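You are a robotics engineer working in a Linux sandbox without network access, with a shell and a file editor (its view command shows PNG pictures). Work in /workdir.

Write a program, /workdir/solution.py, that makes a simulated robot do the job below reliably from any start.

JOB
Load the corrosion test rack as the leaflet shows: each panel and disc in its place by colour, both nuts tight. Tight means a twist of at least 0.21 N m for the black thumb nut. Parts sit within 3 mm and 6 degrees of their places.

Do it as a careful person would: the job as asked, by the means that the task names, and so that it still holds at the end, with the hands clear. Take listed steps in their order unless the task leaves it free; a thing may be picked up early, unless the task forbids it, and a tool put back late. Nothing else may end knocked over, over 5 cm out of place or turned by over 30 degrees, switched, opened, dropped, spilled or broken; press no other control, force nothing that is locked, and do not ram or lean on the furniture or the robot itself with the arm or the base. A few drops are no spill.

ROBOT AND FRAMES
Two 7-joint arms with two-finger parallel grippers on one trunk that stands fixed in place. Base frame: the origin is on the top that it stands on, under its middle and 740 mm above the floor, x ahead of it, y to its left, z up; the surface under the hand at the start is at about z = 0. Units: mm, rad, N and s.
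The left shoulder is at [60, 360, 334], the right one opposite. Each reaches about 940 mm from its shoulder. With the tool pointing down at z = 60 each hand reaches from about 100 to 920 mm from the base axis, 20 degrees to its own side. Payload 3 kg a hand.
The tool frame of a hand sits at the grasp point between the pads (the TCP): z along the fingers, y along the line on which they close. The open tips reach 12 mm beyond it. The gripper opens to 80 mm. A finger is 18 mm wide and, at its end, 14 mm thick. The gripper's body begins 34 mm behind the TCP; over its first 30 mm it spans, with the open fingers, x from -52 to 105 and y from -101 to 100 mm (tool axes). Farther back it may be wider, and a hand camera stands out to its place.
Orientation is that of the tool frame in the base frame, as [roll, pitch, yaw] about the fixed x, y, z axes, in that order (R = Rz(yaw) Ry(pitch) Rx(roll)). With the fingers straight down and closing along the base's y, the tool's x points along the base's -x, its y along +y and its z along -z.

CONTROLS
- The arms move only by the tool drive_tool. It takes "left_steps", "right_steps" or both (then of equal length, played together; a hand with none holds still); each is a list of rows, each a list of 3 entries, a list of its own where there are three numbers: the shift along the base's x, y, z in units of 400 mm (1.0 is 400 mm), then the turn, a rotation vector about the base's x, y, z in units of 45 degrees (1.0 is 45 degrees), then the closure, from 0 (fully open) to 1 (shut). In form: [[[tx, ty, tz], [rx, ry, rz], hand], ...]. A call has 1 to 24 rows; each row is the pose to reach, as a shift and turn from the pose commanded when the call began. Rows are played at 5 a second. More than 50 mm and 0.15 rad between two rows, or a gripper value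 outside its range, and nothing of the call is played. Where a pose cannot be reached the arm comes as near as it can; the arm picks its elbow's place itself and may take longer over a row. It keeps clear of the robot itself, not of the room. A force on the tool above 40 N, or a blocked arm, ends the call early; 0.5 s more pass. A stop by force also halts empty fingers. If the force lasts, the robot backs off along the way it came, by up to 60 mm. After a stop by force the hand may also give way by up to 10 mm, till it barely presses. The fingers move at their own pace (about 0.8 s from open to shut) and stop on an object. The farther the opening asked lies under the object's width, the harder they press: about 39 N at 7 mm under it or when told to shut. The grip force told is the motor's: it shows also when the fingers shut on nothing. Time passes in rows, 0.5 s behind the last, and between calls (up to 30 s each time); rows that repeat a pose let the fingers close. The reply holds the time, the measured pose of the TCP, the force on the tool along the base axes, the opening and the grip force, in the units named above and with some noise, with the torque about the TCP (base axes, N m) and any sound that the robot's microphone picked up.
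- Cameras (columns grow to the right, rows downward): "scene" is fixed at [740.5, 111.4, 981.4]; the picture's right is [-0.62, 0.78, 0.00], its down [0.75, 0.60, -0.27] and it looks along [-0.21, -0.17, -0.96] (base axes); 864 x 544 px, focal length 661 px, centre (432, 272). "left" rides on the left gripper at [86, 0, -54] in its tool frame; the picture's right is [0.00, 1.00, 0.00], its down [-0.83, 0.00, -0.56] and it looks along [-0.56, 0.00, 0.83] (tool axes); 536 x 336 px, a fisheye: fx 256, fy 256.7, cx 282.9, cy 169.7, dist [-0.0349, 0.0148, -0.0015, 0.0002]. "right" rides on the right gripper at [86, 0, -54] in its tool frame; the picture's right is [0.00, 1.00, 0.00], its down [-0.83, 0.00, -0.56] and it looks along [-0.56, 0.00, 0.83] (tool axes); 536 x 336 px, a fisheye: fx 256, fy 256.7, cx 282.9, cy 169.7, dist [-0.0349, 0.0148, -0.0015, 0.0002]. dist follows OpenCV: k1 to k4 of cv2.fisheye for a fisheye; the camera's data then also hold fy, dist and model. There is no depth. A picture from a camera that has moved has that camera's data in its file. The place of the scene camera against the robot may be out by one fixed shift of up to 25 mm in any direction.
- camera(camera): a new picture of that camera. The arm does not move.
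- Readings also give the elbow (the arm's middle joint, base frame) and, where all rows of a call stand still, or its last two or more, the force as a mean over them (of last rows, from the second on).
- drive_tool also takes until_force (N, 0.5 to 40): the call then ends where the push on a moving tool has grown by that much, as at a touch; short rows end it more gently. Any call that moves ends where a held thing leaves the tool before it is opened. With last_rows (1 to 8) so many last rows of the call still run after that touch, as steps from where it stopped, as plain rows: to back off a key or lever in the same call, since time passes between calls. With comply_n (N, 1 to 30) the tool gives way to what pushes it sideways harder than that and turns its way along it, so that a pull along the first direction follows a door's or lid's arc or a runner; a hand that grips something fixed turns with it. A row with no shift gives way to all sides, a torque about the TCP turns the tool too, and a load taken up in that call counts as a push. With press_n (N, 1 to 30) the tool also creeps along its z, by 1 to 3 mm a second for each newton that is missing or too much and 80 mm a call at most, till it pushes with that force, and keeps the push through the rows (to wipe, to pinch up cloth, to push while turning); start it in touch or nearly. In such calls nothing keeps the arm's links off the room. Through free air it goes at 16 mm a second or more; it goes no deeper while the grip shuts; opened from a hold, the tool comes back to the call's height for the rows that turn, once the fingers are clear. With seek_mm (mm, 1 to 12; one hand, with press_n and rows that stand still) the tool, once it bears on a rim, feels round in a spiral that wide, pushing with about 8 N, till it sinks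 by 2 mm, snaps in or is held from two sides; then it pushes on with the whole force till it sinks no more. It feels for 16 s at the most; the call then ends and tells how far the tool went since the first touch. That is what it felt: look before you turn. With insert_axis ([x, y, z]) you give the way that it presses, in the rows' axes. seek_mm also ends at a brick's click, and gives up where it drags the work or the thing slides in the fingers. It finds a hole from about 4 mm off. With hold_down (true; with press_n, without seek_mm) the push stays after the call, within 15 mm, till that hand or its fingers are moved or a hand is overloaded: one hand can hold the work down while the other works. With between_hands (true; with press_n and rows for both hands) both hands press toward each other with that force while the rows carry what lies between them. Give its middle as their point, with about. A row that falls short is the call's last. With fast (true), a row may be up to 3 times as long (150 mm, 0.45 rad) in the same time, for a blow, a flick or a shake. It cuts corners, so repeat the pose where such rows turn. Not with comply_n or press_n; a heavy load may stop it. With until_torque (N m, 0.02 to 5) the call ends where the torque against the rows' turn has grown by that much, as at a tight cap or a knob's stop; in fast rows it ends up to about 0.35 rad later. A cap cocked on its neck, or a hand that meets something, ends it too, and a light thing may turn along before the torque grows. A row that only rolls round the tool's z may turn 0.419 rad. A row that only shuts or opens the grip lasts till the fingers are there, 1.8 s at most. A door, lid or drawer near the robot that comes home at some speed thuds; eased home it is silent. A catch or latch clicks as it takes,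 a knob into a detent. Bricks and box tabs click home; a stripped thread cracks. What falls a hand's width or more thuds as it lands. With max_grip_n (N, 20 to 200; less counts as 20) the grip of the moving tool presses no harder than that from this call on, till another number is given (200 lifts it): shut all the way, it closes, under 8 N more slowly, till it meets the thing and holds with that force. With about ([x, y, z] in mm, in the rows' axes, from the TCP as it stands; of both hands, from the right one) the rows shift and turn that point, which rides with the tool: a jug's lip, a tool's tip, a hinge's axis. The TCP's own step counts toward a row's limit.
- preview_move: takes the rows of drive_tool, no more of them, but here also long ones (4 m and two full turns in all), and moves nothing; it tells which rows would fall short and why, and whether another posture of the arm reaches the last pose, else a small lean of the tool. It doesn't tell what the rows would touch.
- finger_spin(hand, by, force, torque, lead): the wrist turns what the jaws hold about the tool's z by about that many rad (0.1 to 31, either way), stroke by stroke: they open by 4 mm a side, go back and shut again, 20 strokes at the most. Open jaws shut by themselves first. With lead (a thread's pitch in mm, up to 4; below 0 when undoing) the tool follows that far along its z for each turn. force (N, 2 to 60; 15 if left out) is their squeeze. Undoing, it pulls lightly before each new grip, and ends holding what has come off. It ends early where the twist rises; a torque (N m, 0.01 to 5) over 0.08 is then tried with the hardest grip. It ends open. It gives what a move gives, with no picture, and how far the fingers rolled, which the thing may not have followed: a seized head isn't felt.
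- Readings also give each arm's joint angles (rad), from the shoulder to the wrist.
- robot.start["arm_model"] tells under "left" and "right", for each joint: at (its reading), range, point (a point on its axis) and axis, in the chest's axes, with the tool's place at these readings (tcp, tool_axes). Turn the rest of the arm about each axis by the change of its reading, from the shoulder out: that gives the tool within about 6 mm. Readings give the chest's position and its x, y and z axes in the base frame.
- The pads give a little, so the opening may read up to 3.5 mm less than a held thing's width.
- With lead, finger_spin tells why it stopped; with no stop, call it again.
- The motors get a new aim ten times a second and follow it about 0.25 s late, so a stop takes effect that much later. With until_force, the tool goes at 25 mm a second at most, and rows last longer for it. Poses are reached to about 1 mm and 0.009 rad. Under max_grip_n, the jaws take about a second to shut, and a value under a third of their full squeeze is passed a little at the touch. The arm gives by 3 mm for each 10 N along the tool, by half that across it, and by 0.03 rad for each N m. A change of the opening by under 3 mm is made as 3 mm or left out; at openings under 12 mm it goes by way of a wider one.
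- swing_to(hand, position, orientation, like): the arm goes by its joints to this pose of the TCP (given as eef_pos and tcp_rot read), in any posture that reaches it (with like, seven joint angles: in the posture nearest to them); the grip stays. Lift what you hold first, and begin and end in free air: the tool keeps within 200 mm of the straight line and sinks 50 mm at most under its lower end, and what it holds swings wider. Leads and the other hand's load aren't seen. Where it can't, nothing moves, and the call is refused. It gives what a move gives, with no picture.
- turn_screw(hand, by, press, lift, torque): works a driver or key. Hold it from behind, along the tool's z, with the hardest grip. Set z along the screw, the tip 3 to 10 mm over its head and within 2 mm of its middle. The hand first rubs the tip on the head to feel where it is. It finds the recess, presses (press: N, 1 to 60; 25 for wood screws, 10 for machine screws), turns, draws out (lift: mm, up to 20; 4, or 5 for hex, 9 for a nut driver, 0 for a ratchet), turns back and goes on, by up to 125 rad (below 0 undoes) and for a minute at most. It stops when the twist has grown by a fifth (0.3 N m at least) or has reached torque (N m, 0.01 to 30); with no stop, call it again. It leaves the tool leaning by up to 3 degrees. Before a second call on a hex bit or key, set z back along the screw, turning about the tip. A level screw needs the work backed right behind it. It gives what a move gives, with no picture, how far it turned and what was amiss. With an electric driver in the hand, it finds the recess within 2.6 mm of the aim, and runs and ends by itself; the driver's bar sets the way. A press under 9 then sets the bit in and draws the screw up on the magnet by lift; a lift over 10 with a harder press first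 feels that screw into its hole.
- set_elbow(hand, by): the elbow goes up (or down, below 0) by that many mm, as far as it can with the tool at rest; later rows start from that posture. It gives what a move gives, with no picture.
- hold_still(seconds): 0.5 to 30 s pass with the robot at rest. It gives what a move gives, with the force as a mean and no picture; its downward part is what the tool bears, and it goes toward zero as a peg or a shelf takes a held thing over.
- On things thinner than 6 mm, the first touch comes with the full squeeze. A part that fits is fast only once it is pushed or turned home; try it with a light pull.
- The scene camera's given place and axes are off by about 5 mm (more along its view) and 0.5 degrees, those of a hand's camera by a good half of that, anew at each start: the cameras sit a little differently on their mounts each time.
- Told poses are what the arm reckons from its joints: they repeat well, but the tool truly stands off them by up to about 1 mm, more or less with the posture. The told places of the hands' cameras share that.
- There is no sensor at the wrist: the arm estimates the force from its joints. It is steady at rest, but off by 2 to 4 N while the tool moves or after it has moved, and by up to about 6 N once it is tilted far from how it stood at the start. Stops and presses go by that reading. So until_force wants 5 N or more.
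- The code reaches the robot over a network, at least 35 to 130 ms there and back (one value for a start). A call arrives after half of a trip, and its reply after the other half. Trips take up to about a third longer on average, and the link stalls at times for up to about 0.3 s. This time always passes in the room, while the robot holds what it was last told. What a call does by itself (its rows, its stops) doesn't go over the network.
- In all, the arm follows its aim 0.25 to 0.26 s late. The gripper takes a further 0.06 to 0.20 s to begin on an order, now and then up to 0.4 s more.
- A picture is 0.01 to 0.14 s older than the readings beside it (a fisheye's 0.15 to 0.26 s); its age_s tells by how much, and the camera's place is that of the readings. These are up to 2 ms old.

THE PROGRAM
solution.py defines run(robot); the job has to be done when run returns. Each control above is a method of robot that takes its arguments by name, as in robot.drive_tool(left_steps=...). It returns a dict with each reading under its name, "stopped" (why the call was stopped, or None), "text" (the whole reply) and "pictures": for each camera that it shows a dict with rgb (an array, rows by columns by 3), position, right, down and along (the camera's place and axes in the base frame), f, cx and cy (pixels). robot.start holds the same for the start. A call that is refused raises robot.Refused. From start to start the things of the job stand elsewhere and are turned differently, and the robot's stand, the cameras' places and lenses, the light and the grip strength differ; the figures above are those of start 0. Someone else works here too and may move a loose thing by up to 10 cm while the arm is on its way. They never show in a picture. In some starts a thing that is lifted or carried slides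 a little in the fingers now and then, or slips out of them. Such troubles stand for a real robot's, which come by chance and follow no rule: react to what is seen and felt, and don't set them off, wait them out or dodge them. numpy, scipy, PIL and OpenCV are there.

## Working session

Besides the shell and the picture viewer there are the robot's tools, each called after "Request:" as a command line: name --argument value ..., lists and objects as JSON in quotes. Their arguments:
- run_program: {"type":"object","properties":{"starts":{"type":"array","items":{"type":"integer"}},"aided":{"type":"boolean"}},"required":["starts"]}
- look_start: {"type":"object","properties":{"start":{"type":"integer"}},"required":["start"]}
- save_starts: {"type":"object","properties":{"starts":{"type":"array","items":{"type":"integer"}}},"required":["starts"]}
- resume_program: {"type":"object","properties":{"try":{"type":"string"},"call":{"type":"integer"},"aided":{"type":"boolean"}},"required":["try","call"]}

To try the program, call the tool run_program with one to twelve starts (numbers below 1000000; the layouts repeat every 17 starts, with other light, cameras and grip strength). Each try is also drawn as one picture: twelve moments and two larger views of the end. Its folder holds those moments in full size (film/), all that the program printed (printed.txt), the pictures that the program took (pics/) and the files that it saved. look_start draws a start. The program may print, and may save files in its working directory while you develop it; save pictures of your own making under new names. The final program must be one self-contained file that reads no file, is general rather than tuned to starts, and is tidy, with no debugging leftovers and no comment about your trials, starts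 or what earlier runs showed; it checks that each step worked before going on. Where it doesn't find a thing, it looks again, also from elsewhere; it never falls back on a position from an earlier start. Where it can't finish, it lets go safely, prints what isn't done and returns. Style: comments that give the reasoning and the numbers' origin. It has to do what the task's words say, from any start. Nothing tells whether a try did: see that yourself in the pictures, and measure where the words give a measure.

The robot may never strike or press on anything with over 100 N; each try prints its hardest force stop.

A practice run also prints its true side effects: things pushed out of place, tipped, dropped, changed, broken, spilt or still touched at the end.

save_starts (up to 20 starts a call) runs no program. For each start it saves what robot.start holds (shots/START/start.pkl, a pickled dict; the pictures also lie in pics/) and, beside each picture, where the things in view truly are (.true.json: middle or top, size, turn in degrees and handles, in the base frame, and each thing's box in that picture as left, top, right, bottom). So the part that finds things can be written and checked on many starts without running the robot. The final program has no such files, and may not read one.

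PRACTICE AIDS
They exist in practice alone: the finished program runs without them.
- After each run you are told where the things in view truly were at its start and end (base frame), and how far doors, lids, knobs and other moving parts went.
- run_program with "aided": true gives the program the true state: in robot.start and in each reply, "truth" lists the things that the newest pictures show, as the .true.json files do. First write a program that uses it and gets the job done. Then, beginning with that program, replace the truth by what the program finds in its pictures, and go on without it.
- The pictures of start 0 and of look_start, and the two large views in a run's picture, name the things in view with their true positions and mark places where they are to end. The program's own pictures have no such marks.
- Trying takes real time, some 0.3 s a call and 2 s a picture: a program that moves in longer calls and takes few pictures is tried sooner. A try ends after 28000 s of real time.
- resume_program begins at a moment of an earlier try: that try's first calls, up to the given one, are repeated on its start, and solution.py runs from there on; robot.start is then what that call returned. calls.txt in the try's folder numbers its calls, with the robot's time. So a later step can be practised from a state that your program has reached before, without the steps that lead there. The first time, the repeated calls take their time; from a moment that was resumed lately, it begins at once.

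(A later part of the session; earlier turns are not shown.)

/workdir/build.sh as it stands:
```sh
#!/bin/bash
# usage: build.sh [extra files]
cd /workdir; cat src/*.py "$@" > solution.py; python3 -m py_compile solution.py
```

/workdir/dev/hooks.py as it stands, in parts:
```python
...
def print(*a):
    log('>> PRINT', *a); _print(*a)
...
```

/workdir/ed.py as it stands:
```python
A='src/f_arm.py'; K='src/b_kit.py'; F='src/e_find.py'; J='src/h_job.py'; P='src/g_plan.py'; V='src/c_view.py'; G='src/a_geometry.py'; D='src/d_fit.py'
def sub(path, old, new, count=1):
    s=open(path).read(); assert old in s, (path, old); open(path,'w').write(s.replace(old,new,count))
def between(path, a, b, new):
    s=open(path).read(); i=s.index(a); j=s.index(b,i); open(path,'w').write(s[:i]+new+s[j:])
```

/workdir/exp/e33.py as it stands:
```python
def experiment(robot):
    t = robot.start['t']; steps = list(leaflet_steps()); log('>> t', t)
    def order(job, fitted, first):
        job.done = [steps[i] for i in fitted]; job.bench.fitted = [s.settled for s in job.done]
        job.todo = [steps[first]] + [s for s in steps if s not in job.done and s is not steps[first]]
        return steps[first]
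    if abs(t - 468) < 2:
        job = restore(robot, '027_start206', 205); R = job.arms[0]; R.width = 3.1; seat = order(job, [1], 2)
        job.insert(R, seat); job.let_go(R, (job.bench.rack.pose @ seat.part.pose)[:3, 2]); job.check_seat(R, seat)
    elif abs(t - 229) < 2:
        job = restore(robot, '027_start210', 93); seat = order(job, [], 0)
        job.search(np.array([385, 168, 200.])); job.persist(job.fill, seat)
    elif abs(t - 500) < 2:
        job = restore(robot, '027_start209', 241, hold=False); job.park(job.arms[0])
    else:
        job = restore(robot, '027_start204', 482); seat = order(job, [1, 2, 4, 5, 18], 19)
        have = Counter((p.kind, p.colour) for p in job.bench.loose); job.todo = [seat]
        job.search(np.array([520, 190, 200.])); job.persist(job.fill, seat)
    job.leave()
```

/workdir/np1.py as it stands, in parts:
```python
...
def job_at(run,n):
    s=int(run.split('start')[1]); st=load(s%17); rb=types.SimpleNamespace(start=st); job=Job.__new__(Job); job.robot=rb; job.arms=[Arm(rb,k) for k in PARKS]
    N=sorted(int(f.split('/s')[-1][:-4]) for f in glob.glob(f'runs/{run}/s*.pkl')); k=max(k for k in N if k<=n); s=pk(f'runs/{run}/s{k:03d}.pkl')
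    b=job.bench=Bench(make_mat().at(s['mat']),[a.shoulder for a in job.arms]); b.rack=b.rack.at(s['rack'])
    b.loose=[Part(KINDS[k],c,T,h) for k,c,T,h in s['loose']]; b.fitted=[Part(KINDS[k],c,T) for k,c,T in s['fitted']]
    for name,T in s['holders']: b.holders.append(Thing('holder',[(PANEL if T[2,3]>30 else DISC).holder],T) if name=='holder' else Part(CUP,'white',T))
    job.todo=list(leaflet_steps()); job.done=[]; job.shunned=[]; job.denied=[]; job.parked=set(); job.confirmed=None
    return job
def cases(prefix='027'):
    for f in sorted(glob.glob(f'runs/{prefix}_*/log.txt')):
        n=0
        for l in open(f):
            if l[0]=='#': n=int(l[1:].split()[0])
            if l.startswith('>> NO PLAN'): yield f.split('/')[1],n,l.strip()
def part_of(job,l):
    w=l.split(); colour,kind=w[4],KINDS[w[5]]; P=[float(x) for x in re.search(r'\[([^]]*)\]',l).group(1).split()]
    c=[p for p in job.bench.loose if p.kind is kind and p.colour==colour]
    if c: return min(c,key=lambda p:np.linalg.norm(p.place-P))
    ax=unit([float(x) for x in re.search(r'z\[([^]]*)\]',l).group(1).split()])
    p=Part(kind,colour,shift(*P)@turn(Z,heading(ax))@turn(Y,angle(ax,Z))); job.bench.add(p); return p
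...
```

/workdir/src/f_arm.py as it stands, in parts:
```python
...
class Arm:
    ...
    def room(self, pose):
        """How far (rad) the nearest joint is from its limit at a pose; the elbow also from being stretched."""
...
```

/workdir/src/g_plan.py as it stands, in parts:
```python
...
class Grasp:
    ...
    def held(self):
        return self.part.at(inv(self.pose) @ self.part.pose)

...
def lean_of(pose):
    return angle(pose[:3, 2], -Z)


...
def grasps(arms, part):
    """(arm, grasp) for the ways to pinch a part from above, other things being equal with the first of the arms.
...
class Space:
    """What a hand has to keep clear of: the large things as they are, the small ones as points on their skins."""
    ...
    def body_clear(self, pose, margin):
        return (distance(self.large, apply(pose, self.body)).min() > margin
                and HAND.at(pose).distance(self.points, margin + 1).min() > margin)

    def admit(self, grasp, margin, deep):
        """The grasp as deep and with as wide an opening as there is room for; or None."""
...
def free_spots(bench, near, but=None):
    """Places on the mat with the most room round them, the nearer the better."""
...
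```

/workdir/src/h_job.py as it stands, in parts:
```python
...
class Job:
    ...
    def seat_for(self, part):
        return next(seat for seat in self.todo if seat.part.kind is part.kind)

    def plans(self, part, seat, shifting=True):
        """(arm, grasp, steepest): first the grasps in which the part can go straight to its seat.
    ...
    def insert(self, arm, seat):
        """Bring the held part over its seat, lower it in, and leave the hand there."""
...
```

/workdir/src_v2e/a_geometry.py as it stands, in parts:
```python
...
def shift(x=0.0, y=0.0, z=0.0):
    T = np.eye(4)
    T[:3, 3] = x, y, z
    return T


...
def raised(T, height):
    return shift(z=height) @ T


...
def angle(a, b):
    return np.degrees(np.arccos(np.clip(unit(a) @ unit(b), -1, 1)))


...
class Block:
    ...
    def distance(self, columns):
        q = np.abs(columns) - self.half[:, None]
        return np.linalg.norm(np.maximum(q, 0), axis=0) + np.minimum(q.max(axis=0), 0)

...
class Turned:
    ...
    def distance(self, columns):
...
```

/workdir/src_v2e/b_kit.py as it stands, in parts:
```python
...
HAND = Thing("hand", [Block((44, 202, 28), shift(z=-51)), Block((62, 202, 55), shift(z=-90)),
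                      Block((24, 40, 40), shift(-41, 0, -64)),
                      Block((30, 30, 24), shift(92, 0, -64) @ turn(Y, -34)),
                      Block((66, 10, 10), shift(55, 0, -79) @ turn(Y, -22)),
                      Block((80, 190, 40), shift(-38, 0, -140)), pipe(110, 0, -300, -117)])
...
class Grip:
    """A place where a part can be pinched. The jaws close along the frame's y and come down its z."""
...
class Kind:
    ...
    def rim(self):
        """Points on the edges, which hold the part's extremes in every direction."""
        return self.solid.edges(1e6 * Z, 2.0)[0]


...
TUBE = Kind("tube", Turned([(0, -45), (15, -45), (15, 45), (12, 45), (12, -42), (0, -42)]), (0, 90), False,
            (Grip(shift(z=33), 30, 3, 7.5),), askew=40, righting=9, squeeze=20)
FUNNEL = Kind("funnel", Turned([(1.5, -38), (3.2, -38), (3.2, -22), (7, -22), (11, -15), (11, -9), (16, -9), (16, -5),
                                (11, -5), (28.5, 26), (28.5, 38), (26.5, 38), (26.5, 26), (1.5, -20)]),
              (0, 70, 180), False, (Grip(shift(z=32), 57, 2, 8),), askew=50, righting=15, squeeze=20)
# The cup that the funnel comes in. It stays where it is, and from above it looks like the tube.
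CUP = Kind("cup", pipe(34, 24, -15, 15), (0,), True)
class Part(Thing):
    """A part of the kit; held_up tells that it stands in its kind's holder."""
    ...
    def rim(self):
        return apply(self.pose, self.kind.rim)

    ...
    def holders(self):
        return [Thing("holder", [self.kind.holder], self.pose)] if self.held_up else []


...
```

Request:
resume_program --try "027_start204" --call 470

```text
start 204: the program ran to its end; ended at 908 s after 15 calls; force stops 0; side effects: none; picture: runs/034_start204/film.png
truly, at the start (base frame, mm): steel disc middle [465.0, -246.0, 20.0], turned 90.0 degrees; nylon spacer middle [400.0, -402.0, 8.0], turned -45.0 degrees; copper disc middle [390.0, -312.0, 20.0], turned 90.0 degrees; nylon spacer middle [548.0, -297.0, 16.0], turned -133.0 degrees; brass disc middle [390.0, -180.0, 20.0], turned 90.0 degrees; nylon spacer middle [651.0, -318.0, 16.0], turned -135.0 degrees; steel disc middle [465.0, -312.0, 20.0], turned 90.0 degrees; nylon spacer middle [579.0, -349.0, 16.0], turned -101.0 degrees; copper disc middle [465.0, -180.0, 20.0], turned 90.0 degrees; nylon spacer middle [684.0, -247.0, 9.0], turned -86.0 degrees; brass disc middle [390.0, -246.0, 20.0], turned 90.0 degrees; nylon spacer middle [585.0, -242.0, 16.0], turned 155.0 degrees; red scribed panel middle [385.0, 300.0, 48.0], turned 90.0 degrees; white scribed panel middle [460.0, 215.0, 48.0], turned 90.0 degrees; blue scribed panel middle [385.0, 215.0, 48.0], turned 90.0 degrees; green scribed panel middle [460.0, 300.0, 48.0], turned 90.0 degrees
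truly, at the end (base frame, mm): steel disc middle [466.0, -235.0, 20.0], turned 94.0 degrees; nylon spacer middle [400.0, -402.0, 8.0], turned -45.0 degrees; copper disc middle [499.0, -2.0, 41.0], turned -167.0 degrees; nylon spacer middle [548.0, -297.0, 16.0], turned -133.0 degrees; brass disc middle [390.0, -180.0, 20.0], turned 90.0 degrees; nylon spacer middle [651.0, -318.0, 16.0], turned -135.0 degrees; steel disc middle [499.0, -85.0, 41.0], turned 148.0 degrees; nylon spacer middle [579.0, -349.0, 16.0], turned -101.0 degrees; copper disc middle [465.0, -180.0, 20.0], turned 90.0 degrees; nylon spacer middle [684.0, -247.0, 9.0], turned -86.0 degrees; brass disc middle [390.0, -246.0, 20.0], turned 90.0 degrees; nylon spacer middle [585.0, -242.0, 16.0], turned 155.0 degrees; red scribed panel middle [349.0, 141.0, 10.0], turned -173.0 degrees; white scribed panel middle [410.0, -22.0, 69.0], turned 90.0 degrees; blue scribed panel middle [410.0, 42.0, 69.0], turned 90.0 degrees; green scribed panel middle [321.0, 109.0, 7.0], turned -167.0 degrees
Traceback (most recent call last):
  File "solution.py", line 2261, in run
    try: experiment(Spy(robot))
         ~~~~~~~~~~^^^^^^^^^^^^
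  File "solution.py", line 2281, in experiment
    job.search(np.array([520, 190, 200.])); job.persist(job.fill, seat)
                                            ~~~~~~~~~~~^^^^^^^^^^^^^^^^
  File "solution.py", line 2044, in persist
    if step(seat):
       ~~~~^^^^^^
  File "solution.py", line 2071, in fill
    raise Hopeless(f"no hand can take the {seat.part.name} where it lies")
<run_path>.Hopeless: no hand can take the orange funnel where it lies
```

```bash
cd /workdir; grep -vE 'camera' runs/033_start209/log.txt | cut -c1-140 | head; grep '>>' runs/034_start204/log.txt | cut -c1-170
```

```text
>> t 499.6
#3 t501 drive r n23  p[268.8, -4.5, 139.0] F[-0.3, 1.0, 1.5] T-0.27 q[0.2, 0.0, 0.6, 2.8, -1.1, -0.1, -0.5] gap10.9/0  
#4 preview_move right hand would fall short: row 2 (row 2: the arm can't take that pose from this posture; short by 102.0 mm and 0.0 rad; an
#6 t503 drive r n5  p[237.7, -4.5, 243.2] F[-0.7, 0.6, 0.8] T-0.2 q[1.5, -0.5, -0.5, 2.9, -0.6, 0.3, -0.9] gap10.9/0  
#7 t505 swing r n0 position=[330.09, 60.78, 380.0] orientation=[3.14, 0.0, -1.36] like=[0.93, -0.18, 0.06, 2.14, 0.01, 1.17, -0.79] p[330.1,
#8 t510 drive r n21  p[380.2, -520.6, 330.1] F[-0.7, 1.9, 1.1] T-0.28 q[0.0, -0.7, -0.4, 2.6, -0.3, 1.1, -0.2] gap10.9/0  
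#9 t511 set_e r n0 by=300 p[380.2, -520.3, 330.1] F[-1.0, 2.2, 1.2] T-0.3 q[-0.1, -0.6, -0.4, 2.6, -0.2, 1.1, -0.3] gap10.9/0  
#10 t512 drive l n4  p[380.5, 600.0, 329.7] F[0.6, 2.4, 1.1] T0.07 q[-0.3, -0.5, -0.3, 2.5, -0.2, 1.1, -0.5] gap80.0/0  
>> t 882.5
>> find orange funnel 6s 0.67 [539, 190, 26] t72
>> find orange funnel 1s 0.65 [538, 190, 27] t72
>> inspect orange funnel [538.6 190.1 26.1] z[-0.19 0.93 0.32] h101.3 -> orange funnel [538.4 190.0 26.8] z[-0.19 0.93 0.31] h101.3
>> find white cup 0s 0.74 [577, 208, 24] t0
>> NO PLAN 4s orange funnel [538.4 190.0 26.8] z[-0.19 0.93 0.31] h101.3
```

```bash
cd /workdir && python3 - <<'E'
from ed import *
sub(K, "(Grip(shift(z=33), 30, 3, 7.5),), askew=40", "(Grip(shift(z=33), 30, 3, 7.5), Grip(shift(), 30, 3, 7.5)), askew=40")
sub(K, "(0, 70, 180), False, (Grip(shift(z=32), 57, 2, 8),), askew=50, righting=15, squeeze=20)", "(0, 70, 180), False, (Grip(shift(z=32), 57, 2, 8), Grip(shift(z=-7), 32, 7, 10)),\n              askew=50, righting=15, squeeze=20)")
E
./build.sh; cat > /tmp/d.py <<'E'
import sys; sys.path.insert(0,'/workdir')
from np1 import *
for run,n,l in list(cases())+list(cases('034')):
    if 'panel' in l: continue
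    job=job_at(run,n)
    if run[:3]=='034': job.bench.holders.append(Part(CUP,'white',shift(577,208,23)))
    p=part_of(job,l); t=time.time(); r=next(job.plans(p,job.seat_for(p)),None)
    print(run,n,p.name,r and (r[0].side,r[1].grip.width,round(lean_of(r[1].pose)),round(angle(r[1].held.axis,-Z)),r[2]),round(time.time()-t,1))
E
python3 /tmp/d.py; ./build.sh dev/log.py dev/hooks.py dev/resume.py exp/e33.py
```

```text
027_start204 927 orange funnel ('left', 57, 34, 37, None) 0.0
027_start209 558 white tube ('right', 30, 30, 120, np.float64(114.99999999999999)) 0.3
027_start209 558 white tube ('right', 30, 30, 120, np.float64(114.99999999999999)) 0.4
027_start210 1075 orange funnel None 0.8
027_start210 1075 orange funnel None 0.8
034_start204 15 orange funnel None 4.6
```

Request:
resume_program --try "027_start204" --call 470

```text
start 204: the program ran to its end; ended at 908 s after 15 calls; force stops 0; side effects: none; picture: runs/035_start204/film.png
truly, at the start (base frame, mm): steel disc middle [465.0, -246.0, 20.0], turned 90.0 degrees; nylon spacer middle [400.0, -402.0, 8.0], turned -45.0 degrees; copper disc middle [390.0, -312.0, 20.0], turned 90.0 degrees; nylon spacer middle [548.0, -297.0, 16.0], turned -133.0 degrees; brass disc middle [390.0, -180.0, 20.0], turned 90.0 degrees; nylon spacer middle [651.0, -318.0, 16.0], turned -135.0 degrees; steel disc middle [465.0, -312.0, 20.0], turned 90.0 degrees; nylon spacer middle [579.0, -349.0, 16.0], turned -101.0 degrees; copper disc middle [465.0, -180.0, 20.0], turned 90.0 degrees; nylon spacer middle [684.0, -247.0, 9.0], turned -86.0 degrees; brass disc middle [390.0, -246.0, 20.0], turned 90.0 degrees; nylon spacer middle [585.0, -242.0, 16.0], turned 155.0 degrees; red scribed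 panel middle [385.0, 300.0, 48.0], turned 90.0 degrees; white scribed panel middle [460.0, 215.0, 48.0], turned 90.0 degrees; blue scribed panel middle [385.0, 215.0, 48.0], turned 90.0 degrees; green scribed panel middle [460.0, 300.0, 48.0], turned 90.0 degrees
truly, at the end (base frame, mm): steel disc middle [466.0, -235.0, 20.0], turned 94.0 degrees; nylon spacer middle [400.0, -402.0, 8.0], turned -45.0 degrees; copper disc middle [499.0, -2.0, 41.0], turned -167.0 degrees; nylon spacer middle [548.0, -297.0, 16.0], turned -133.0 degrees; brass disc middle [390.0, -180.0, 20.0], turned 90.0 degrees; nylon spacer middle [651.0, -318.0, 16.0], turned -135.0 degrees; steel disc middle [499.0, -85.0, 41.0], turned 148.0 degrees; nylon spacer middle [579.0, -349.0, 16.0], turned -101.0 degrees; copper disc middle [465.0, -180.0, 20.0], turned 90.0 degrees; nylon spacer middle [684.0, -247.0, 9.0], turned -86.0 degrees; brass disc middle [390.0, -246.0, 20.0], turned 90.0 degrees; nylon spacer middle [585.0, -242.0, 16.0], turned 155.0 degrees; red scribed panel middle [349.0, 141.0, 10.0], turned -173.0 degrees; white scribed panel middle [410.0, -22.0, 69.0], turned 90.0 degrees; blue scribed panel middle [410.0, 42.0, 69.0], turned 90.0 degrees; green scribed panel middle [321.0, 109.0, 7.0], turned -167.0 degrees
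Traceback (most recent call last):
  File "solution.py", line 2262, in run
    try: experiment(Spy(robot))
         ~~~~~~~~~~^^^^^^^^^^^^
  File "solution.py", line 2282, in experiment
    job.search(np.array([520, 190, 200.])); job.persist(job.fill, seat)
                                            ~~~~~~~~~~~^^^^^^^^^^^^^^^^
  File "solution.py", line 2045, in persist
    if step(seat):
       ~~~~^^^^^^
  File "solution.py", line 2072, in fill
    raise Hopeless(f"no hand can take the {seat.part.name} where it lies")
<run_path>.Hopeless: no hand can take the orange funnel where it lies
```

```bash
cd /workdir && grep '>>' runs/035_start204/log.txt | cut -c1-190
```

```text
>> t 882.5
>> find orange funnel 5s 0.68 [539, 190, 26] t72
>> find orange funnel 1s 0.66 [539, 190, 27] t72
>> inspect orange funnel [538.6 190.2 25.9] z[-0.19 0.93 0.32] h101.3 -> orange funnel [538.6 190.0 26.6] z[-0.19 0.93 0.31] h101.3
>> find white cup 0s 0.73 [577, 209, 23] t0
>> NO PLAN 4s orange funnel [538.6 190.0 26.6] z[-0.19 0.93 0.31] h101.3
```

```bash
cd /workdir && python3 - <<'E'
from ed import *
sub(K, "(0, 70, 180), False, (Grip(shift(z=32), 57, 2, 8), Grip(shift(z=-7), 32, 7, 10)),\n", "(0, 70, 180), False,\n              (Grip(shift(z=32), 57, 2, 8), Grip(shift(z=-7), 32, 7, 10), Grip(shift(z=-33), 6.4, 8, 11)),\n")
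E
./build.sh; cat >> /tmp/d.py <<'E'
    sp=Space(job.bench,p); why=Counter(); spots=free_spots(job.bench,p.place,p)
    for arm,gr in grasps(job.arms,p):
        w=gr.grip.width
        if not sp.body_clear(gr.pose,6): why[w,'body']+=1
        elif HAND.distance(gr.held.rim()).min()<=3: why[w,'own']+=1
        elif not sp.admit(gr,1.5,False): why[w,'fingers']+=1
        elif min(arm.room(gr.pose),arm.room(raised(gr.pose,130)))<=0.1: why[w,'reach']+=1
        else: why[w,'onward']+=1
    print('   ',sorted(why.items()))
E
python3 /tmp/d.py
```

```text
027_start204 927 orange funnel ('left', 57, 34, 37, None) 0.1
    [((6.4, 'body'), 36), ((6.4, 'fingers'), 6), ((6.4, 'own'), 14), ((32, 'body'), 26), ((32, 'onward'), 6), ((32, 'own'), 18), ((32, 'reach'), 6), ((57, 'body'), 18), ((57, 'onward'), 22), ((57, 'reach'), 16)]
027_start209 558 white tube ('right', 30, 30, 120, np.float64(114.99999999999999)) 0.4
    [((30, 'body'), 118), ((30, 'onward'), 1), ((30, 'reach'), 1)]
027_start209 558 white tube ('right', 30, 30, 120, np.float64(114.99999999999999)) 0.4
    [((30, 'body'), 118), ((30, 'onward'), 1), ((30, 'reach'), 1)]
027_start210 1075 orange funnel ('right', 6.4, 6, 75, np.float64(94.48157309203751)) 1.8
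    [((6.4, 'body'), 32), ((6.4, 'fingers'), 12), ((6.4, 'onward'), 12), ((32, 'body'), 44), ((32, 'fingers'), 12), ((57, 'body'), 56)]
027_start210 1075 orange funnel ('right', 6.4, 6, 75, np.float64(94.48157309203751)) 1.7
    [((6.4, 'body'), 32), ((6.4, 'fingers'), 12), ((6.4, 'onward'), 12), ((32, 'body'), 44), ((32, 'fingers'), 12), ((57, 'body'), 56)]
034_start204 15 orange funnel None 5.0
    [((6.4, 'body'), 40), ((6.4, 'fingers'), 6), ((6.4, 'own'), 10), ((32, 'body'), 26), ((32, 'fingers'), 12), ((32, 'own'), 18), ((57, 'body'), 18), ((57, 'fingers'), 38)]
```

```bash
cd /workdir
./build.sh dev/log.py dev/hooks.py
```

```text
(no output)
```

Request:
run_program --starts '[102,103,104,105,107,113,115,116,117,123,125,127]'

```text
start 102: the program ran to its end; ended at 1448 s after 673 calls; force stops 0; side effects: none; picture: runs/036_start102/film.png
truly, at the start (base frame, mm): steel disc middle [465.0, -246.0, 20.0], turned 90.0 degrees; nylon spacer middle [400.0, -402.0, 8.0], turned -45.0 degrees; copper disc middle [390.0, -312.0, 20.0], turned 90.0 degrees; nylon spacer middle [548.0, -297.0, 16.0], turned -133.0 degrees; brass disc middle [390.0, -180.0, 20.0], turned 90.0 degrees; nylon spacer middle [651.0, -318.0, 16.0], turned -135.0 degrees; steel disc middle [465.0, -312.0, 20.0], turned 90.0 degrees; nylon spacer middle [579.0, -349.0, 16.0], turned -101.0 degrees; copper disc middle [465.0, -180.0, 20.0], turned 90.0 degrees; nylon spacer middle [684.0, -247.0, 9.0], turned -86.0 degrees; brass disc middle [390.0, -246.0, 20.0], turned 90.0 degrees; nylon spacer middle [585.0, -242.0, 16.0], turned 155.0 degrees; red scribed panel middle [385.0, 300.0, 48.0], turned 90.0 degrees; white scribed panel middle [460.0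, 215.0, 48.0], turned 90.0 degrees; blue scribed panel middle [385.0, 215.0, 48.0], turned 90.0 degrees; green scribed panel middle [460.0, 300.0, 48.0], turned 90.0 degrees
truly, at the end (base frame, mm): steel disc middle [503.0, -84.0, 40.0], turned 136.0 degrees; nylon spacer middle [503.0, -84.0, 51.0], turned 36.0 degrees; copper disc middle [502.0, -1.0, 40.0], turned -180.0 degrees; nylon spacer middle [503.0, -1.0, 72.0], turned -37.0 degrees; brass disc middle [503.0, -1.0, 82.0], turned 150.0 degrees; nylon spacer middle [503.0, -84.0, 72.0], turned -76.0 degrees; steel disc middle [502.0, -1.0, 61.0], turned 165.0 degrees; nylon spacer middle [503.0, -1.0, 51.0], turned -34.0 degrees; copper disc middle [503.0, -84.0, 82.0], turned 119.0 degrees; nylon spacer middle [503.0, -1.0, 93.0], turned 99.0 degrees; brass disc middle [503.0, -84.0, 61.0], turned 120.0 degrees; nylon spacer middle [503.0, -84.0, 93.0], turned -158.0 degrees; red scribed panel middle [414.0, -85.0, 69.0], turned 90.0 degrees; white scribed panel middle [413.0, -21.0, 69.0], turned 90.0 degrees; blue scribed panel middle [413.0, 43.0, 69.0], turned 90.0 degrees; green scribed panel middle [412.0, 107.0, 69.0], turned 90.0 degrees
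Trying again: the black nut is no longer where it was.

start 103: the program ran to its end; ended at 1382 s after 635 calls; force stops 0; side effects: none; picture: runs/036_start103/film.png
truly, at the start (base frame, mm): steel disc middle [573.0, -199.0, 20.0], turned 135.0 degrees; nylon spacer middle [590.0, -350.0, 8.0], turned -154.0 degrees; copper disc middle [567.0, -298.0, 20.0], turned 135.0 degrees; nylon spacer middle [645.0, -47.0, 16.0], turned 153.0 degrees; brass disc middle [474.0, -205.0, 20.0], turned 135.0 degrees; nylon spacer middle [722.0, -305.0, 8.0], turned 141.0 degrees; steel disc middle [620.0, -245.0, 20.0], turned 135.0 degrees; nylon spacer middle [678.0, -2.0, 8.0], turned 56.0 degrees; copper disc middle [527.0, -152.0, 20.0], turned 135.0 degrees; nylon spacer middle [696.0, -59.0, 16.0], turned 111.0 degrees; brass disc middle [520.0, -252.0, 20.0], turned 135.0 degrees; nylon spacer middle [724.0, -181.0, 16.0], turned 132.0 degrees; red scribed panel middle [131.0, 131.0, 48.0], turned 135.0 degrees; white scribed panel middle [244.0, 124.0, 48.0], turned 135.0 degrees; blue scribed panel middle [191.0, 71.0, 48.0], turned 135.0 degrees; green scribed panel middle [184.0, 184.0, 48.0], turned 135.0 degrees
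truly, at the end (base frame, mm): steel disc middle [486.0, -58.0, 40.0], turned 180.0 degrees; nylon spacer middle [427.0, 0.0, 51.0], turned 19.0 degrees; copper disc middle [427.0, 0.0, 40.0], turned -165.0 degrees; nylon spacer middle [427.0, 0.0, 93.0], turned -150.0 degrees; brass disc middle [428.0, 1.0, 82.0], turned 177.0 degrees; nylon spacer middle [486.0, -59.0, 51.0], turned -136.0 degrees; steel disc middle [427.0, 0.0, 61.0], turned -149.0 degrees; nylon spacer middle [486.0, -58.0, 93.0], turned 133.0 degrees; copper disc middle [487.0, -58.0, 82.0], turned 135.0 degrees; nylon spacer middle [428.0, 1.0, 72.0], turned 163.0 degrees; brass disc middle [486.0, -59.0, 61.0], turned -176.0 degrees; nylon spacer middle [486.0, -58.0, 72.0], turned -174.0 degrees; red scribed panel middle [424.0, -123.0, 69.0], turned 135.0 degrees; white scribed panel middle [379.0, -78.0, 69.0], turned 135.0 degrees; blue scribed panel middle [334.0, -32.0, 69.0], turned 135.0 degrees; green scribed panel middle [289.0, 13.0, 69.0], turned 135.0 degrees

start 104: the program ran to its end; ended at 994 s after 470 calls; force stops 0; side effects: none; picture: runs/036_start104/film.png
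truly, at the start (base frame, mm): steel disc middle [573.0, -199.0, 20.0], turned 135.0 degrees; nylon spacer middle [736.0, -334.0, 8.0], turned 82.0 degrees; copper disc middle [567.0, -298.0, 20.0], turned 135.0 degrees; nylon spacer middle [586.0, -117.0, 16.0], turned -54.0 degrees; brass disc middle [474.0, -205.0, 20.0], turned 135.0 degrees; nylon spacer middle [742.0, -264.0, 8.0], turned -141.0 degrees; steel disc middle [620.0, -245.0, 20.0], turned 135.0 degrees; nylon spacer middle [721.0, -87.0, 16.0], turned -78.0 degrees; copper disc middle [527.0, -152.0, 20.0], turned 135.0 degrees; nylon spacer middle [654.0, -1.0, 16.0], turned -155.0 degrees; brass disc middle [520.0, -252.0, 20.0], turned 135.0 degrees; nylon spacer middle [736.0, -204.0, 8.0], turned 49.0 degrees; red scribed panel middle [131.0, 131.0, 48.0], turned 135.0 degrees; white scribed panel middle [244.0, 124.0, 48.0], turned 135.0 degrees; blue scribed panel middle [191.0, 71.0, 48.0], turned 135.0 degrees; green scribed panel middle [184.0, 184.0, 48.0], turned 135.0 degrees
truly, at the end (base frame, mm): steel disc middle [517.0, -84.0, 40.0], turned 180.0 degrees; nylon spacer middle [517.0, -83.0, 72.0], turned 158.0 degrees; copper disc middle [458.0, -25.0, 41.0], turned -167.0 degrees; nylon spacer middle [458.0, -25.0, 93.0], turned -35.0 degrees; brass disc middle [458.0, -25.0, 83.0], turned 167.0 degrees; nylon spacer middle [458.0, -25.0, 51.0], turned -51.0 degrees; steel disc middle [458.0, -25.0, 62.0], turned -156.0 degrees; nylon spacer middle [516.0, -84.0, 51.0], turned -18.0 degrees; copper disc middle [517.0, -83.0, 82.0], turned 135.0 degrees; nylon spacer middle [517.0, -84.0, 93.0], turned -111.0 degrees; brass disc middle [516.0, -84.0, 61.0], turned -180.0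 degrees; nylon spacer middle [458.0, -25.0, 72.0], turned 44.0 degrees; red scribed panel middle [454.0, -147.0, 69.0], turned 135.0 degrees; white scribed panel middle [410.0, -105.0, 73.0], turned 137.0 degrees; blue scribed panel middle [364.0, -56.0, 69.0], turned 135.0 degrees; green scribed panel middle [319.0, -10.0, 69.0], turned 135.0 degrees
Stopped: row 1 steps farther than a row can; nothing moved. Not done: black nut on stud 1, black nut on stud 2, tube in the socket, funnel on the tube.

start 105: the program ran to its end; ended at 1413 s after 614 calls; force stops 1, the hardest at 40 N; side effects: none; picture: runs/036_start105/film.png
truly, at the start (base frame, mm): steel disc middle [465.0, -446.0, 20.0], turned 90.0 degrees; nylon spacer middle [548.0, -542.0, 16.0], turned 126.0 degrees; copper disc middle [390.0, -512.0, 20.0], turned 90.0 degrees; nylon spacer middle [608.0, -562.0, 8.0], turned -19.0 degrees; brass disc middle [390.0, -380.0, 20.0], turned 90.0 degrees; nylon spacer middle [461.0, -627.0, 8.0], turned -66.0 degrees; steel disc middle [465.0, -512.0, 20.0], turned 90.0 degrees; nylon spacer middle [625.0, -457.0, 16.0], turned -9.0 degrees; copper disc middle [465.0, -380.0, 20.0], turned 90.0 degrees; nylon spacer middle [580.0, -607.0, 8.0], turned 86.0 degrees; brass disc middle [390.0, -446.0, 20.0], turned 90.0 degrees; nylon spacer middle [515.0, -420.0, 16.0], turned 31.0 degrees; red scribed panel middle [385.0, 100.0, 48.0], turned 90.0 degrees; white scribed panel middle [460.0, 15.0, 48.0], turned 90.0 degrees; blue scribed panel middle [385.0, 15.0, 48.0], turned 90.0 degrees; green scribed panel middle [460.0, 100.0, 48.0], turned 90.0 degrees
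truly, at the end (base frame, mm): steel disc middle [501.0, -285.0, 40.0], turned 165.0 degrees; copper disc middle [501.0, -284.0, 82.0], turned 180.0 degrees; nylon spacer middle [501.0, -285.0, 93.0], turned -6.0 degrees; brass disc middle [501.0, -202.0, 82.0], turned 104.0 degrees; steel disc middle [501.0, -202.0, 61.0], turned 164.0 degrees; copper disc middle [501.0, -202.0, 40.0], turned 118.0 degrees; brass disc middle [501.0, -285.0, 61.0], turned 165.0 degrees; nylon spacer middle [501.0, -202.0, 93.0], turned 88.0 degrees; red scribed panel middle [412.0, -286.0, 69.0], turned 90.0 degrees; white scribed panel middle [412.0, -222.0, 69.0], turned 90.0 degrees; blue scribed panel middle [412.0, -158.0, 69.0], turned 90.0 degrees; green scribed panel middle [412.0, -93.0, 69.0], turned 90.0 degrees; collector tube middle [501.0, -104.0, 71.0], turned 45.0 degrees; fog funnel middle [501.0, -104.0, 124.0], turned -60.0 degrees; black thumb nut middle [501.0, -202.0, 109.0], turned 19.0 degrees; black thumb nut middle [501.0, -285.0, 109.0], turned -158.0 degrees

start 107: the program ran to its end; ended at 1300 s after 605 calls; force stops 0; side effects: none; picture: runs/036_start107/film.png
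truly, at the start (base frame, mm): steel disc middle [573.0, -199.0, 20.0], turned 135.0 degrees; nylon spacer middle [727.0, -109.0, 16.0], turned -85.0 degrees; copper disc middle [567.0, -298.0, 20.0], turned 135.0 degrees; nylon spacer middle [450.0, -263.0, 8.0], turned 101.0 degrees; brass disc middle [474.0, -205.0, 20.0], turned 135.0 degrees; nylon spacer middle [736.0, -232.0, 8.0], turned -8.0 degrees; steel disc middle [620.0, -245.0, 20.0], turned 135.0 degrees; nylon spacer middle [619.0, 30.0, 16.0], turned -102.0 degrees; copper disc middle [527.0, -152.0, 20.0], turned 135.0 degrees; nylon spacer middle [701.0, -369.0, 8.0], turned -158.0 degrees; brass disc middle [520.0, -252.0, 20.0], turned 135.0 degrees; nylon spacer middle [653.0, -113.0, 16.0], turned -129.0 degrees; red scribed panel middle [131.0, 131.0, 48.0], turned 135.0 degrees; white scribed panel middle [244.0, 124.0, 48.0], turned 135.0 degrees; blue scribed panel middle [191.0, 71.0, 48.0], turned 135.0 degrees; green scribed panel middle [184.0, 184.0, 48.0], turned 135.0 degrees
truly, at the end (base frame, mm): steel disc middle [487.0, -58.0, 40.0], turned 179.0 degrees; nylon spacer middle [487.0, -58.0, 51.0], turned -22.0 degrees; copper disc middle [429.0, 1.0, 40.0], turned -167.0 degrees; nylon spacer middle [486.0, -58.0, 93.0], turned 108.0 degrees; brass disc middle [429.0, 2.0, 82.0], turned 179.0 degrees; nylon spacer middle [487.0, -58.0, 72.0], turned 51.0 degrees; steel disc middle [429.0, 2.0, 61.0], turned -152.0 degrees; nylon spacer middle [429.0, 2.0, 93.0], turned -161.0 degrees; copper disc middle [486.0, -58.0, 82.0], turned 134.0 degrees; nylon spacer middle [429.0, 2.0, 51.0], turned -68.0 degrees; brass disc middle [487.0, -58.0, 61.0], turned 179.0 degrees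; nylon spacer middle [429.0, 1.0, 72.0], turned -68.0 degrees; red scribed panel middle [423.0, -121.0, 69.0], turned 134.0 degrees; white scribed panel middle [379.0, -75.0, 69.0], turned 134.0 degrees; blue scribed panel middle [335.0, -29.0, 69.0], turned 134.0 degrees; green scribed panel middle [290.0, 17.0, 69.0], turned 134.0 degrees
Trying again: the copper disc slipped out of the fingers.

start 113: the program ran to its end; ended at 1579 s after 637 calls; force stops 1, the hardest at 40 N; side effects: salt nut0 is still touched; picture: runs/036_start113/film.png
truly, at the start (base frame, mm): steel disc middle [465.0, -246.0, 20.0], turned 90.0 degrees; nylon spacer middle [597.0, -284.0, 16.0], turned -103.0 degrees; copper disc middle [390.0, -312.0, 20.0], turned 90.0 degrees; nylon spacer middle [652.0, -212.0, 16.0], turned -40.0 degrees; brass disc middle [390.0, -180.0, 20.0], turned 90.0 degrees; nylon spacer middle [432.0, -419.0, 8.0], turned 121.0 degrees; steel disc middle [465.0, -312.0, 20.0], turned 90.0 degrees; nylon spacer middle [639.0, -396.0, 8.0], turned -154.0 degrees; copper disc middle [465.0, -180.0, 20.0], turned 90.0 degrees; nylon spacer middle [656.0, -270.0, 16.0], turned -41.0 degrees; brass disc middle [390.0, -246.0, 20.0], turned 90.0 degrees; nylon spacer middle [584.0, -404.0, 8.0], turned 91.0 degrees; red scribed panel middle [385.0, 300.0, 48.0], turned 90.0 degrees; white scribed panel middle [460.0, 215.0, 48.0], turned 90.0 degrees; blue scribed panel middle [385.0, 215.0, 48.0], turned 90.0 degrees; green scribed panel middle [460.0, 300.0, 48.0], turned 90.0 degrees
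truly, at the end (base frame, mm): steel disc middle [500.0, -3.0, 61.0], turned 164.0 degrees; nylon spacer middle [500.0, -86.0, 93.0], turned -56.0 degrees; copper disc middle [500.0, -3.0, 41.0], turned 171.0 degrees; nylon spacer middle [500.0, -3.0, 51.0], turned 32.0 degrees; brass disc middle [500.0, -3.0, 82.0], turned 165.0 degrees; nylon spacer middle [499.0, -86.0, 72.0], turned -168.0 degrees; steel disc middle [499.0, -86.0, 41.0], turned 150.0 degrees; nylon spacer middle [499.0, -86.0, 51.0], turned -96.0 degrees; copper disc middle [500.0, -86.0, 82.0], turned 118.0 degrees; nylon spacer middle [500.0, -3.0, 72.0], turned 25.0 degrees; brass disc middle [500.0, -86.0, 61.0], turned 134.0 degrees; nylon spacer middle [500.0, -3.0, 93.0], turned -74.0 degrees; red scribed panel middle [410.0, -86.0, 69.0], turned 90.0 degrees; white scribed panel middle [410.0, -23.0, 69.0], turned 90.0 degrees; blue scribed panel middle [411.0, 41.0, 69.0], turned 90.0 degrees; green scribed panel middle [411.0, 106.0, 69.0], turned 90.0 degrees
Trying again: the red panel slipped out of the fingers.
Trying again: the white spacer slipped out of the fingers.
Stopped: row 1 steps farther than a row can; nothing moved. Not done: black nut on stud 2, tube in the socket, funnel on the tube.

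start 115: the program ran to its end; ended at 1436 s after 673 calls; force stops 0; side effects: none; picture: runs/036_start115/film.png
truly, at the start (base frame, mm): steel disc middle [465.0, -246.0, 20.0], turned 90.0 degrees; nylon spacer middle [356.0, -130.0, 16.0], turned 93.0 degrees; copper disc middle [390.0, -312.0, 20.0], turned 90.0 degrees; nylon spacer middle [447.0, -452.0, 8.0], turned 76.0 degrees; brass disc middle [390.0, -180.0, 20.0], turned 90.0 degrees; nylon spacer middle [569.0, -159.0, 16.0], turned 92.0 degrees; steel disc middle [465.0, -312.0, 20.0], turned 90.0 degrees; nylon spacer middle [545.0, -408.0, 8.0], turned 34.0 degrees; copper disc middle [465.0, -180.0, 20.0], turned 90.0 degrees; nylon spacer middle [648.0, -189.0, 16.0], turned 159.0 degrees; brass disc middle [390.0, -246.0, 20.0], turned 90.0 degrees; nylon spacer middle [553.0, -276.0, 16.0], turned 50.0 degrees; red scribed panel middle [385.0, 300.0, 48.0], turned 90.0 degrees; white scribed panel middle [460.0, 215.0, 48.0], turned 90.0 degrees; blue scribed panel middle [385.0, 215.0, 48.0], turned 90.0 degrees; green scribed panel middle [460.0, 300.0, 48.0], turned 90.0 degrees
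truly, at the end (base frame, mm): steel disc middle [500.0, -86.0, 40.0], turned 135.0 degrees; nylon spacer middle [501.0, -85.0, 93.0], turned 18.0 degrees; copper disc middle [501.0, -2.0, 40.0], turned 164.0 degrees; brass disc middle [501.0, -2.0, 82.0], turned 151.0 degrees; nylon spacer middle [501.0, -2.0, 93.0], turned 136.0 degrees; steel disc middle [501.0, -2.0, 61.0], turned 168.0 degrees; nylon spacer middle [500.0, -2.0, 51.0], turned 121.0 degrees; copper disc middle [501.0, -86.0, 82.0], turned 119.0 degrees; nylon spacer middle [500.0, -86.0, 72.0], turned -138.0 degrees; brass disc middle [501.0, -85.0, 61.0], turned 134.0 degrees; nylon spacer middle [501.0, -2.0, 72.0], turned 115.0 degrees; red scribed panel middle [411.0, -86.0, 69.0], turned 90.0 degrees; white scribed panel middle [411.0, -22.0, 69.0], turned 90.0 degrees; blue scribed panel middle [412.0, 42.0, 69.0], turned 90.0 degrees; green scribed panel middle [412.0, 106.0, 69.0], turned 90.0 degrees; collector tube middle [502.0, 95.0, 71.0], turned -154.0 degrees

start 116: the program ran to its end; ended at 1290 s after 555 calls; force stops 0; side effects: none; picture: runs/036_start116/film.png
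truly, at the start (base frame, mm): steel disc middle [609.0, -234.0, 20.0], turned 135.0 degrees; nylon spacer middle [839.0, -225.0, 8.0], turned -126.0 degrees; copper disc middle [602.0, -334.0, 20.0], turned 135.0 degrees; nylon spacer middle [745.0, -216.0, 16.0], turned 148.0 degrees; brass disc middle [509.0, -240.0, 20.0], turned 135.0 degrees; nylon spacer middle [762.0, -305.0, 8.0], turned -60.0 degrees; steel disc middle [655.0, -281.0, 20.0], turned 135.0 degrees; nylon spacer middle [443.0, -269.0, 9.0], turned -39.0 degrees; copper disc middle [562.0, -187.0, 20.0], turned 135.0 degrees; nylon spacer middle [750.0, -355.0, 8.0], turned 95.0 degrees; brass disc middle [556.0, -287.0, 20.0], turned 135.0 degrees; nylon spacer middle [614.0, -132.0, 16.0], turned -27.0 degrees; red scribed panel middle [166.0, 95.0, 48.0], turned 135.0 degrees; white scribed panel middle [279.0, 88.0, 48.0], turned 135.0 degrees; blue scribed panel middle [226.0, 35.0, 48.0], turned 135.0 degrees; green scribed panel middle [219.0, 148.0, 48.0], turned 135.0 degrees
truly, at the end (base frame, mm): steel disc middle [521.0, -95.0, 40.0], turned -179.0 degrees; nylon spacer middle [521.0, -95.0, 72.0], turned -49.0 degrees; copper disc middle [462.0, -37.0, 40.0], turned 177.0 degrees; nylon spacer middle [462.0, -37.0, 72.0], turned -127.0 degrees; brass disc middle [521.0, -95.0, 61.0], turned 165.0 degrees; nylon spacer middle [521.0, -96.0, 51.0], turned 6.0 degrees; steel disc middle [462.0, -36.0, 61.0], turned -150.0 degrees; nylon spacer middle [462.0, -37.0, 93.0], turned -113.0 degrees; copper disc middle [521.0, -95.0, 82.0], turned 136.0 degrees; nylon spacer middle [462.0, -37.0, 51.0], turned 172.0 degrees; brass disc middle [462.0, -36.0, 82.0], turned -149.0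 degrees; nylon spacer middle [521.0, -95.0, 93.0], turned 62.0 degrees; red scribed panel middle [459.0, -160.0, 69.0], turned 135.0 degrees; white scribed panel middle [414.0, -115.0, 69.0], turned 135.0 degrees; blue scribed panel middle [368.0, -70.0, 69.0], turned 135.0 degrees; green scribed panel middle [323.0, -25.0, 69.0], turned 135.0 degrees

start 117: the program ran to its end; ended at 1445 s after 650 calls; force stops 0; side effects: none; picture: runs/036_start117/film.png
truly, at the start (base frame, mm): steel disc middle [465.0, -446.0, 20.0], turned 90.0 degrees; nylon spacer middle [591.0, -344.0, 16.0], turned -157.0 degrees; copper disc middle [390.0, -512.0, 20.0], turned 90.0 degrees; nylon spacer middle [678.0, -364.0, 9.0], turned 84.0 degrees; brass disc middle [390.0, -380.0, 20.0], turned 90.0 degrees; nylon spacer middle [612.0, -587.0, 8.0], turned -48.0 degrees; steel disc middle [465.0, -512.0, 20.0], turned 90.0 degrees; nylon spacer middle [370.0, -637.0, 8.0], turned 69.0 degrees; copper disc middle [465.0, -380.0, 20.0], turned 90.0 degrees; nylon spacer middle [446.0, -645.0, 8.0], turned 131.0 degrees; brass disc middle [390.0, -446.0, 20.0], turned 90.0 degrees; nylon spacer middle [679.0, -513.0, 8.0], turned -13.0 degrees; red scribed panel middle [385.0, 100.0, 48.0], turned 90.0 degrees; white scribed panel middle [460.0, 15.0, 48.0], turned 90.0 degrees; blue scribed panel middle [385.0, 15.0, 48.0], turned 90.0 degrees; green scribed panel middle [460.0, 100.0, 48.0], turned 90.0 degrees
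truly, at the end (base frame, mm): steel disc middle [498.0, -286.0, 40.0], turned 165.0 degrees; copper disc middle [498.0, -204.0, 40.0], turned 165.0 degrees; nylon spacer middle [499.0, -287.0, 93.0], turned 127.0 degrees; brass disc middle [499.0, -203.0, 82.0], turned 104.0 degrees; steel disc middle [499.0, -204.0, 61.0], turned 164.0 degrees; copper disc middle [499.0, -286.0, 82.0], turned 119.0 degrees; nylon spacer middle [499.0, -204.0, 93.0], turned -142.0 degrees; brass disc middle [498.0, -286.0, 61.0], turned 165.0 degrees; red scribed panel middle [409.0, -287.0, 69.0], turned 90.0 degrees; white scribed panel middle [409.0, -223.0, 69.0], turned 90.0 degrees; blue scribed panel middle [410.0, -159.0, 69.0], turned 90.0 degrees; green scribed panel middle [410.0, -94.0, 69.0], turned 90.0 degrees; collector tube middle [500.0, -106.0, 71.0], turned -19.0 degrees; fog funnel middle [501.0, -106.0, 124.0], turned 38.0 degrees; black thumb nut middle [498.0, -286.0, 109.0], turned -115.0 degrees; black thumb nut middle [499.0, -203.0, 109.0], turned 137.0 degrees

start 123: the program ran to its end; ended at 1514 s after 720 calls; force stops 0; side effects: none; picture: runs/036_start123/film.png
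truly, at the start (base frame, mm): steel disc middle [465.0, -346.0, 20.0], turned 90.0 degrees; nylon spacer middle [384.0, -462.0, 8.0], turned 170.0 degrees; copper disc middle [390.0, -412.0, 20.0], turned 90.0 degrees; nylon spacer middle [648.0, -311.0, 16.0], turned 98.0 degrees; brass disc middle [390.0, -280.0, 20.0], turned 90.0 degrees; nylon spacer middle [561.0, -367.0, 16.0], turned 61.0 degrees; steel disc middle [465.0, -412.0, 20.0], turned 90.0 degrees; nylon spacer middle [653.0, -449.0, 16.0], turned 58.0 degrees; copper disc middle [465.0, -280.0, 20.0], turned 90.0 degrees; nylon spacer middle [393.0, -512.0, 8.0], turned 45.0 degrees; brass disc middle [390.0, -346.0, 20.0], turned 90.0 degrees; nylon spacer middle [453.0, -509.0, 8.0], turned 73.0 degrees; red scribed panel middle [385.0, 200.0, 48.0], turned 90.0 degrees; white scribed panel middle [460.0, 115.0, 48.0], turned 90.0 degrees; blue scribed panel middle [385.0, 115.0, 48.0], turned 90.0 degrees; green scribed panel middle [460.0, 200.0, 48.0], turned 90.0 degrees
truly, at the end (base frame, mm): steel disc middle [500.0, -185.0, 40.0], turned 150.0 degrees; nylon spacer middle [500.0, -185.0, 93.0], turned 167.0 degrees; copper disc middle [500.0, -102.0, 40.0], turned 179.0 degrees; brass disc middle [500.0, -101.0, 82.0], turned 150.0 degrees; nylon spacer middle [500.0, -102.0, 93.0], turned 142.0 degrees; steel disc middle [500.0, -101.0, 61.0], turned 165.0 degrees; copper disc middle [500.0, -185.0, 82.0], turned 119.0 degrees; nylon spacer middle [500.0, -101.0, 72.0], turned 144.0 degrees; brass disc middle [500.0, -185.0, 61.0], turned 151.0 degrees; nylon spacer middle [500.0, -102.0, 51.0], turned -178.0 degrees; red scribed panel middle [410.0, -186.0, 69.0], turned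 90.0 degrees; white scribed panel middle [411.0, -122.0, 69.0], turned 90.0 degrees; blue scribed panel middle [411.0, -58.0, 69.0], turned 90.0 degrees; green scribed panel middle [411.0, 6.0, 69.0], turned 90.0 degrees; collector tube middle [500.0, -5.0, 71.0], turned 36.0 degrees; fog funnel middle [499.0, -5.0, 124.0], turned 90.0 degrees
Trying again: the white spacer is no longer where it was.

start 125: the program ran to its end; ended at 1522 s after 685 calls; force stops 0; side effects: none; picture: runs/036_start125/film.png
truly, at the start (base frame, mm): steel disc middle [465.0, -346.0, 20.0], turned 90.0 degrees; nylon spacer middle [638.0, -446.0, 16.0], turned 135.0 degrees; copper disc middle [390.0, -412.0, 20.0], turned 90.0 degrees; nylon spacer middle [622.0, -385.0, 16.0], turned 64.0 degrees; brass disc middle [390.0, -280.0, 20.0], turned 90.0 degrees; nylon spacer middle [630.0, -316.0, 16.0], turned -145.0 degrees; steel disc middle [465.0, -412.0, 20.0], turned 90.0 degrees; nylon spacer middle [412.0, -518.0, 8.0], turned -106.0 degrees; copper disc middle [465.0, -280.0, 20.0], turned 90.0 degrees; nylon spacer middle [643.0, -242.0, 16.0], turned 102.0 degrees; brass disc middle [390.0, -346.0, 20.0], turned 90.0 degrees; nylon spacer middle [553.0, -463.0, 8.0], turned 163.0 degrees; red scribed panel middle [385.0, 200.0, 48.0], turned 90.0 degrees; white scribed panel middle [460.0, 115.0, 48.0], turned 90.0 degrees; blue scribed panel middle [385.0, 115.0, 48.0], turned 90.0 degrees; green scribed panel middle [460.0, 200.0, 48.0], turned 90.0 degrees
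truly, at the end (base frame, mm): steel disc middle [499.0, -186.0, 40.0], turned 150.0 degrees; copper disc middle [499.0, -103.0, 40.0], turned 180.0 degrees; nylon spacer middle [499.0, -103.0, 51.0], turned 142.0 degrees; brass disc middle [499.0, -103.0, 82.0], turned 151.0 degrees; nylon spacer middle [499.0, -103.0, 72.0], turned -66.0 degrees; steel disc middle [500.0, -103.0, 61.0], turned 164.0 degrees; nylon spacer middle [499.0, -187.0, 72.0], turned -8.0 degrees; copper disc middle [499.0, -186.0, 82.0], turned 121.0 degrees; nylon spacer middle [499.0, -103.0, 93.0], turned 130.0 degrees; brass disc middle [499.0, -186.0, 61.0], turned 148.0 degrees; nylon spacer middle [499.0, -187.0, 93.0], turned 173.0 degrees; red scribed panel middle [410.0, -187.0, 69.0], turned 90.0 degrees; white scribed panel middle [410.0, -123.0, 69.0], turned 90.0 degrees; blue scribed panel middle [410.0, -59.0, 69.0], turned 90.0 degrees; green scribed panel middle [411.0, 5.0, 69.0], turned 90.0 degrees; collector tube middle [500.0, -6.0, 71.0], turned 133.0 degrees
Trying again: the brass disc slipped out of the fingers.
Trying again: the black nut slipped out of the fingers.

start 127: the program ran to its end; ended at 1482 s after 643 calls; force stops 0; side effects: none; picture: runs/036_start127/film.png
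truly, at the start (base frame, mm): steel disc middle [573.0, -199.0, 20.0], turned 135.0 degrees; nylon spacer middle [739.0, -290.0, 8.0], turned -59.0 degrees; copper disc middle [567.0, -298.0, 20.0], turned 135.0 degrees; nylon spacer middle [567.0, -372.0, 8.0], turned -128.0 degrees; brass disc middle [474.0, -205.0, 20.0], turned 135.0 degrees; nylon spacer middle [649.0, -286.0, 8.0], turned 144.0 degrees; steel disc middle [620.0, -245.0, 20.0], turned 135.0 degrees; nylon spacer middle [735.0, -103.0, 16.0], turned 57.0 degrees; copper disc middle [527.0, -152.0, 20.0], turned 135.0 degrees; nylon spacer middle [598.0, -87.0, 16.0], turned 108.0 degrees; brass disc middle [520.0, -252.0, 20.0], turned 135.0 degrees; nylon spacer middle [669.0, 5.0, 8.0], turned 17.0 degrees; red scribed panel middle [131.0, 131.0, 48.0], turned 135.0 degrees; white scribed panel middle [244.0, 124.0, 48.0], turned 135.0 degrees; blue scribed panel middle [191.0, 71.0, 48.0], turned 135.0 degrees; green scribed panel middle [184.0, 184.0, 48.0], turned 135.0 degrees
truly, at the end (base frame, mm): steel disc middle [486.0, -55.0, 40.0], turned 179.0 degrees; nylon spacer middle [429.0, 5.0, 51.0], turned 24.0 degrees; copper disc middle [429.0, 4.0, 40.0], turned -166.0 degrees; nylon spacer middle [487.0, -55.0, 72.0], turned -127.0 degrees; brass disc middle [429.0, 5.0, 82.0], turned 179.0 degrees; nylon spacer middle [429.0, 4.0, 72.0], turned 146.0 degrees; steel disc middle [429.0, 4.0, 61.0], turned -153.0 degrees; nylon spacer middle [487.0, -55.0, 51.0], turned 116.0 degrees; copper disc middle [487.0, -54.0, 82.0], turned 133.0 degrees; nylon spacer middle [487.0, -54.0, 93.0], turned -167.0 degrees; brass disc middle [487.0, -55.0, 61.0], turned 178.0 degrees;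 nylon spacer middle [429.0, 5.0, 93.0], turned 23.0 degrees; red scribed panel middle [424.0, -118.0, 69.0], turned 134.0 degrees; white scribed panel middle [379.0, -72.0, 69.0], turned 134.0 degrees; blue scribed panel middle [334.0, -27.0, 69.0], turned 134.0 degrees; green scribed panel middle [290.0, 19.0, 69.0], turned 134.0 degrees
Trying again: the orange funnel doesn't lie as was thought.
Trying again: the hand can't bring the funnel on the tube.
```

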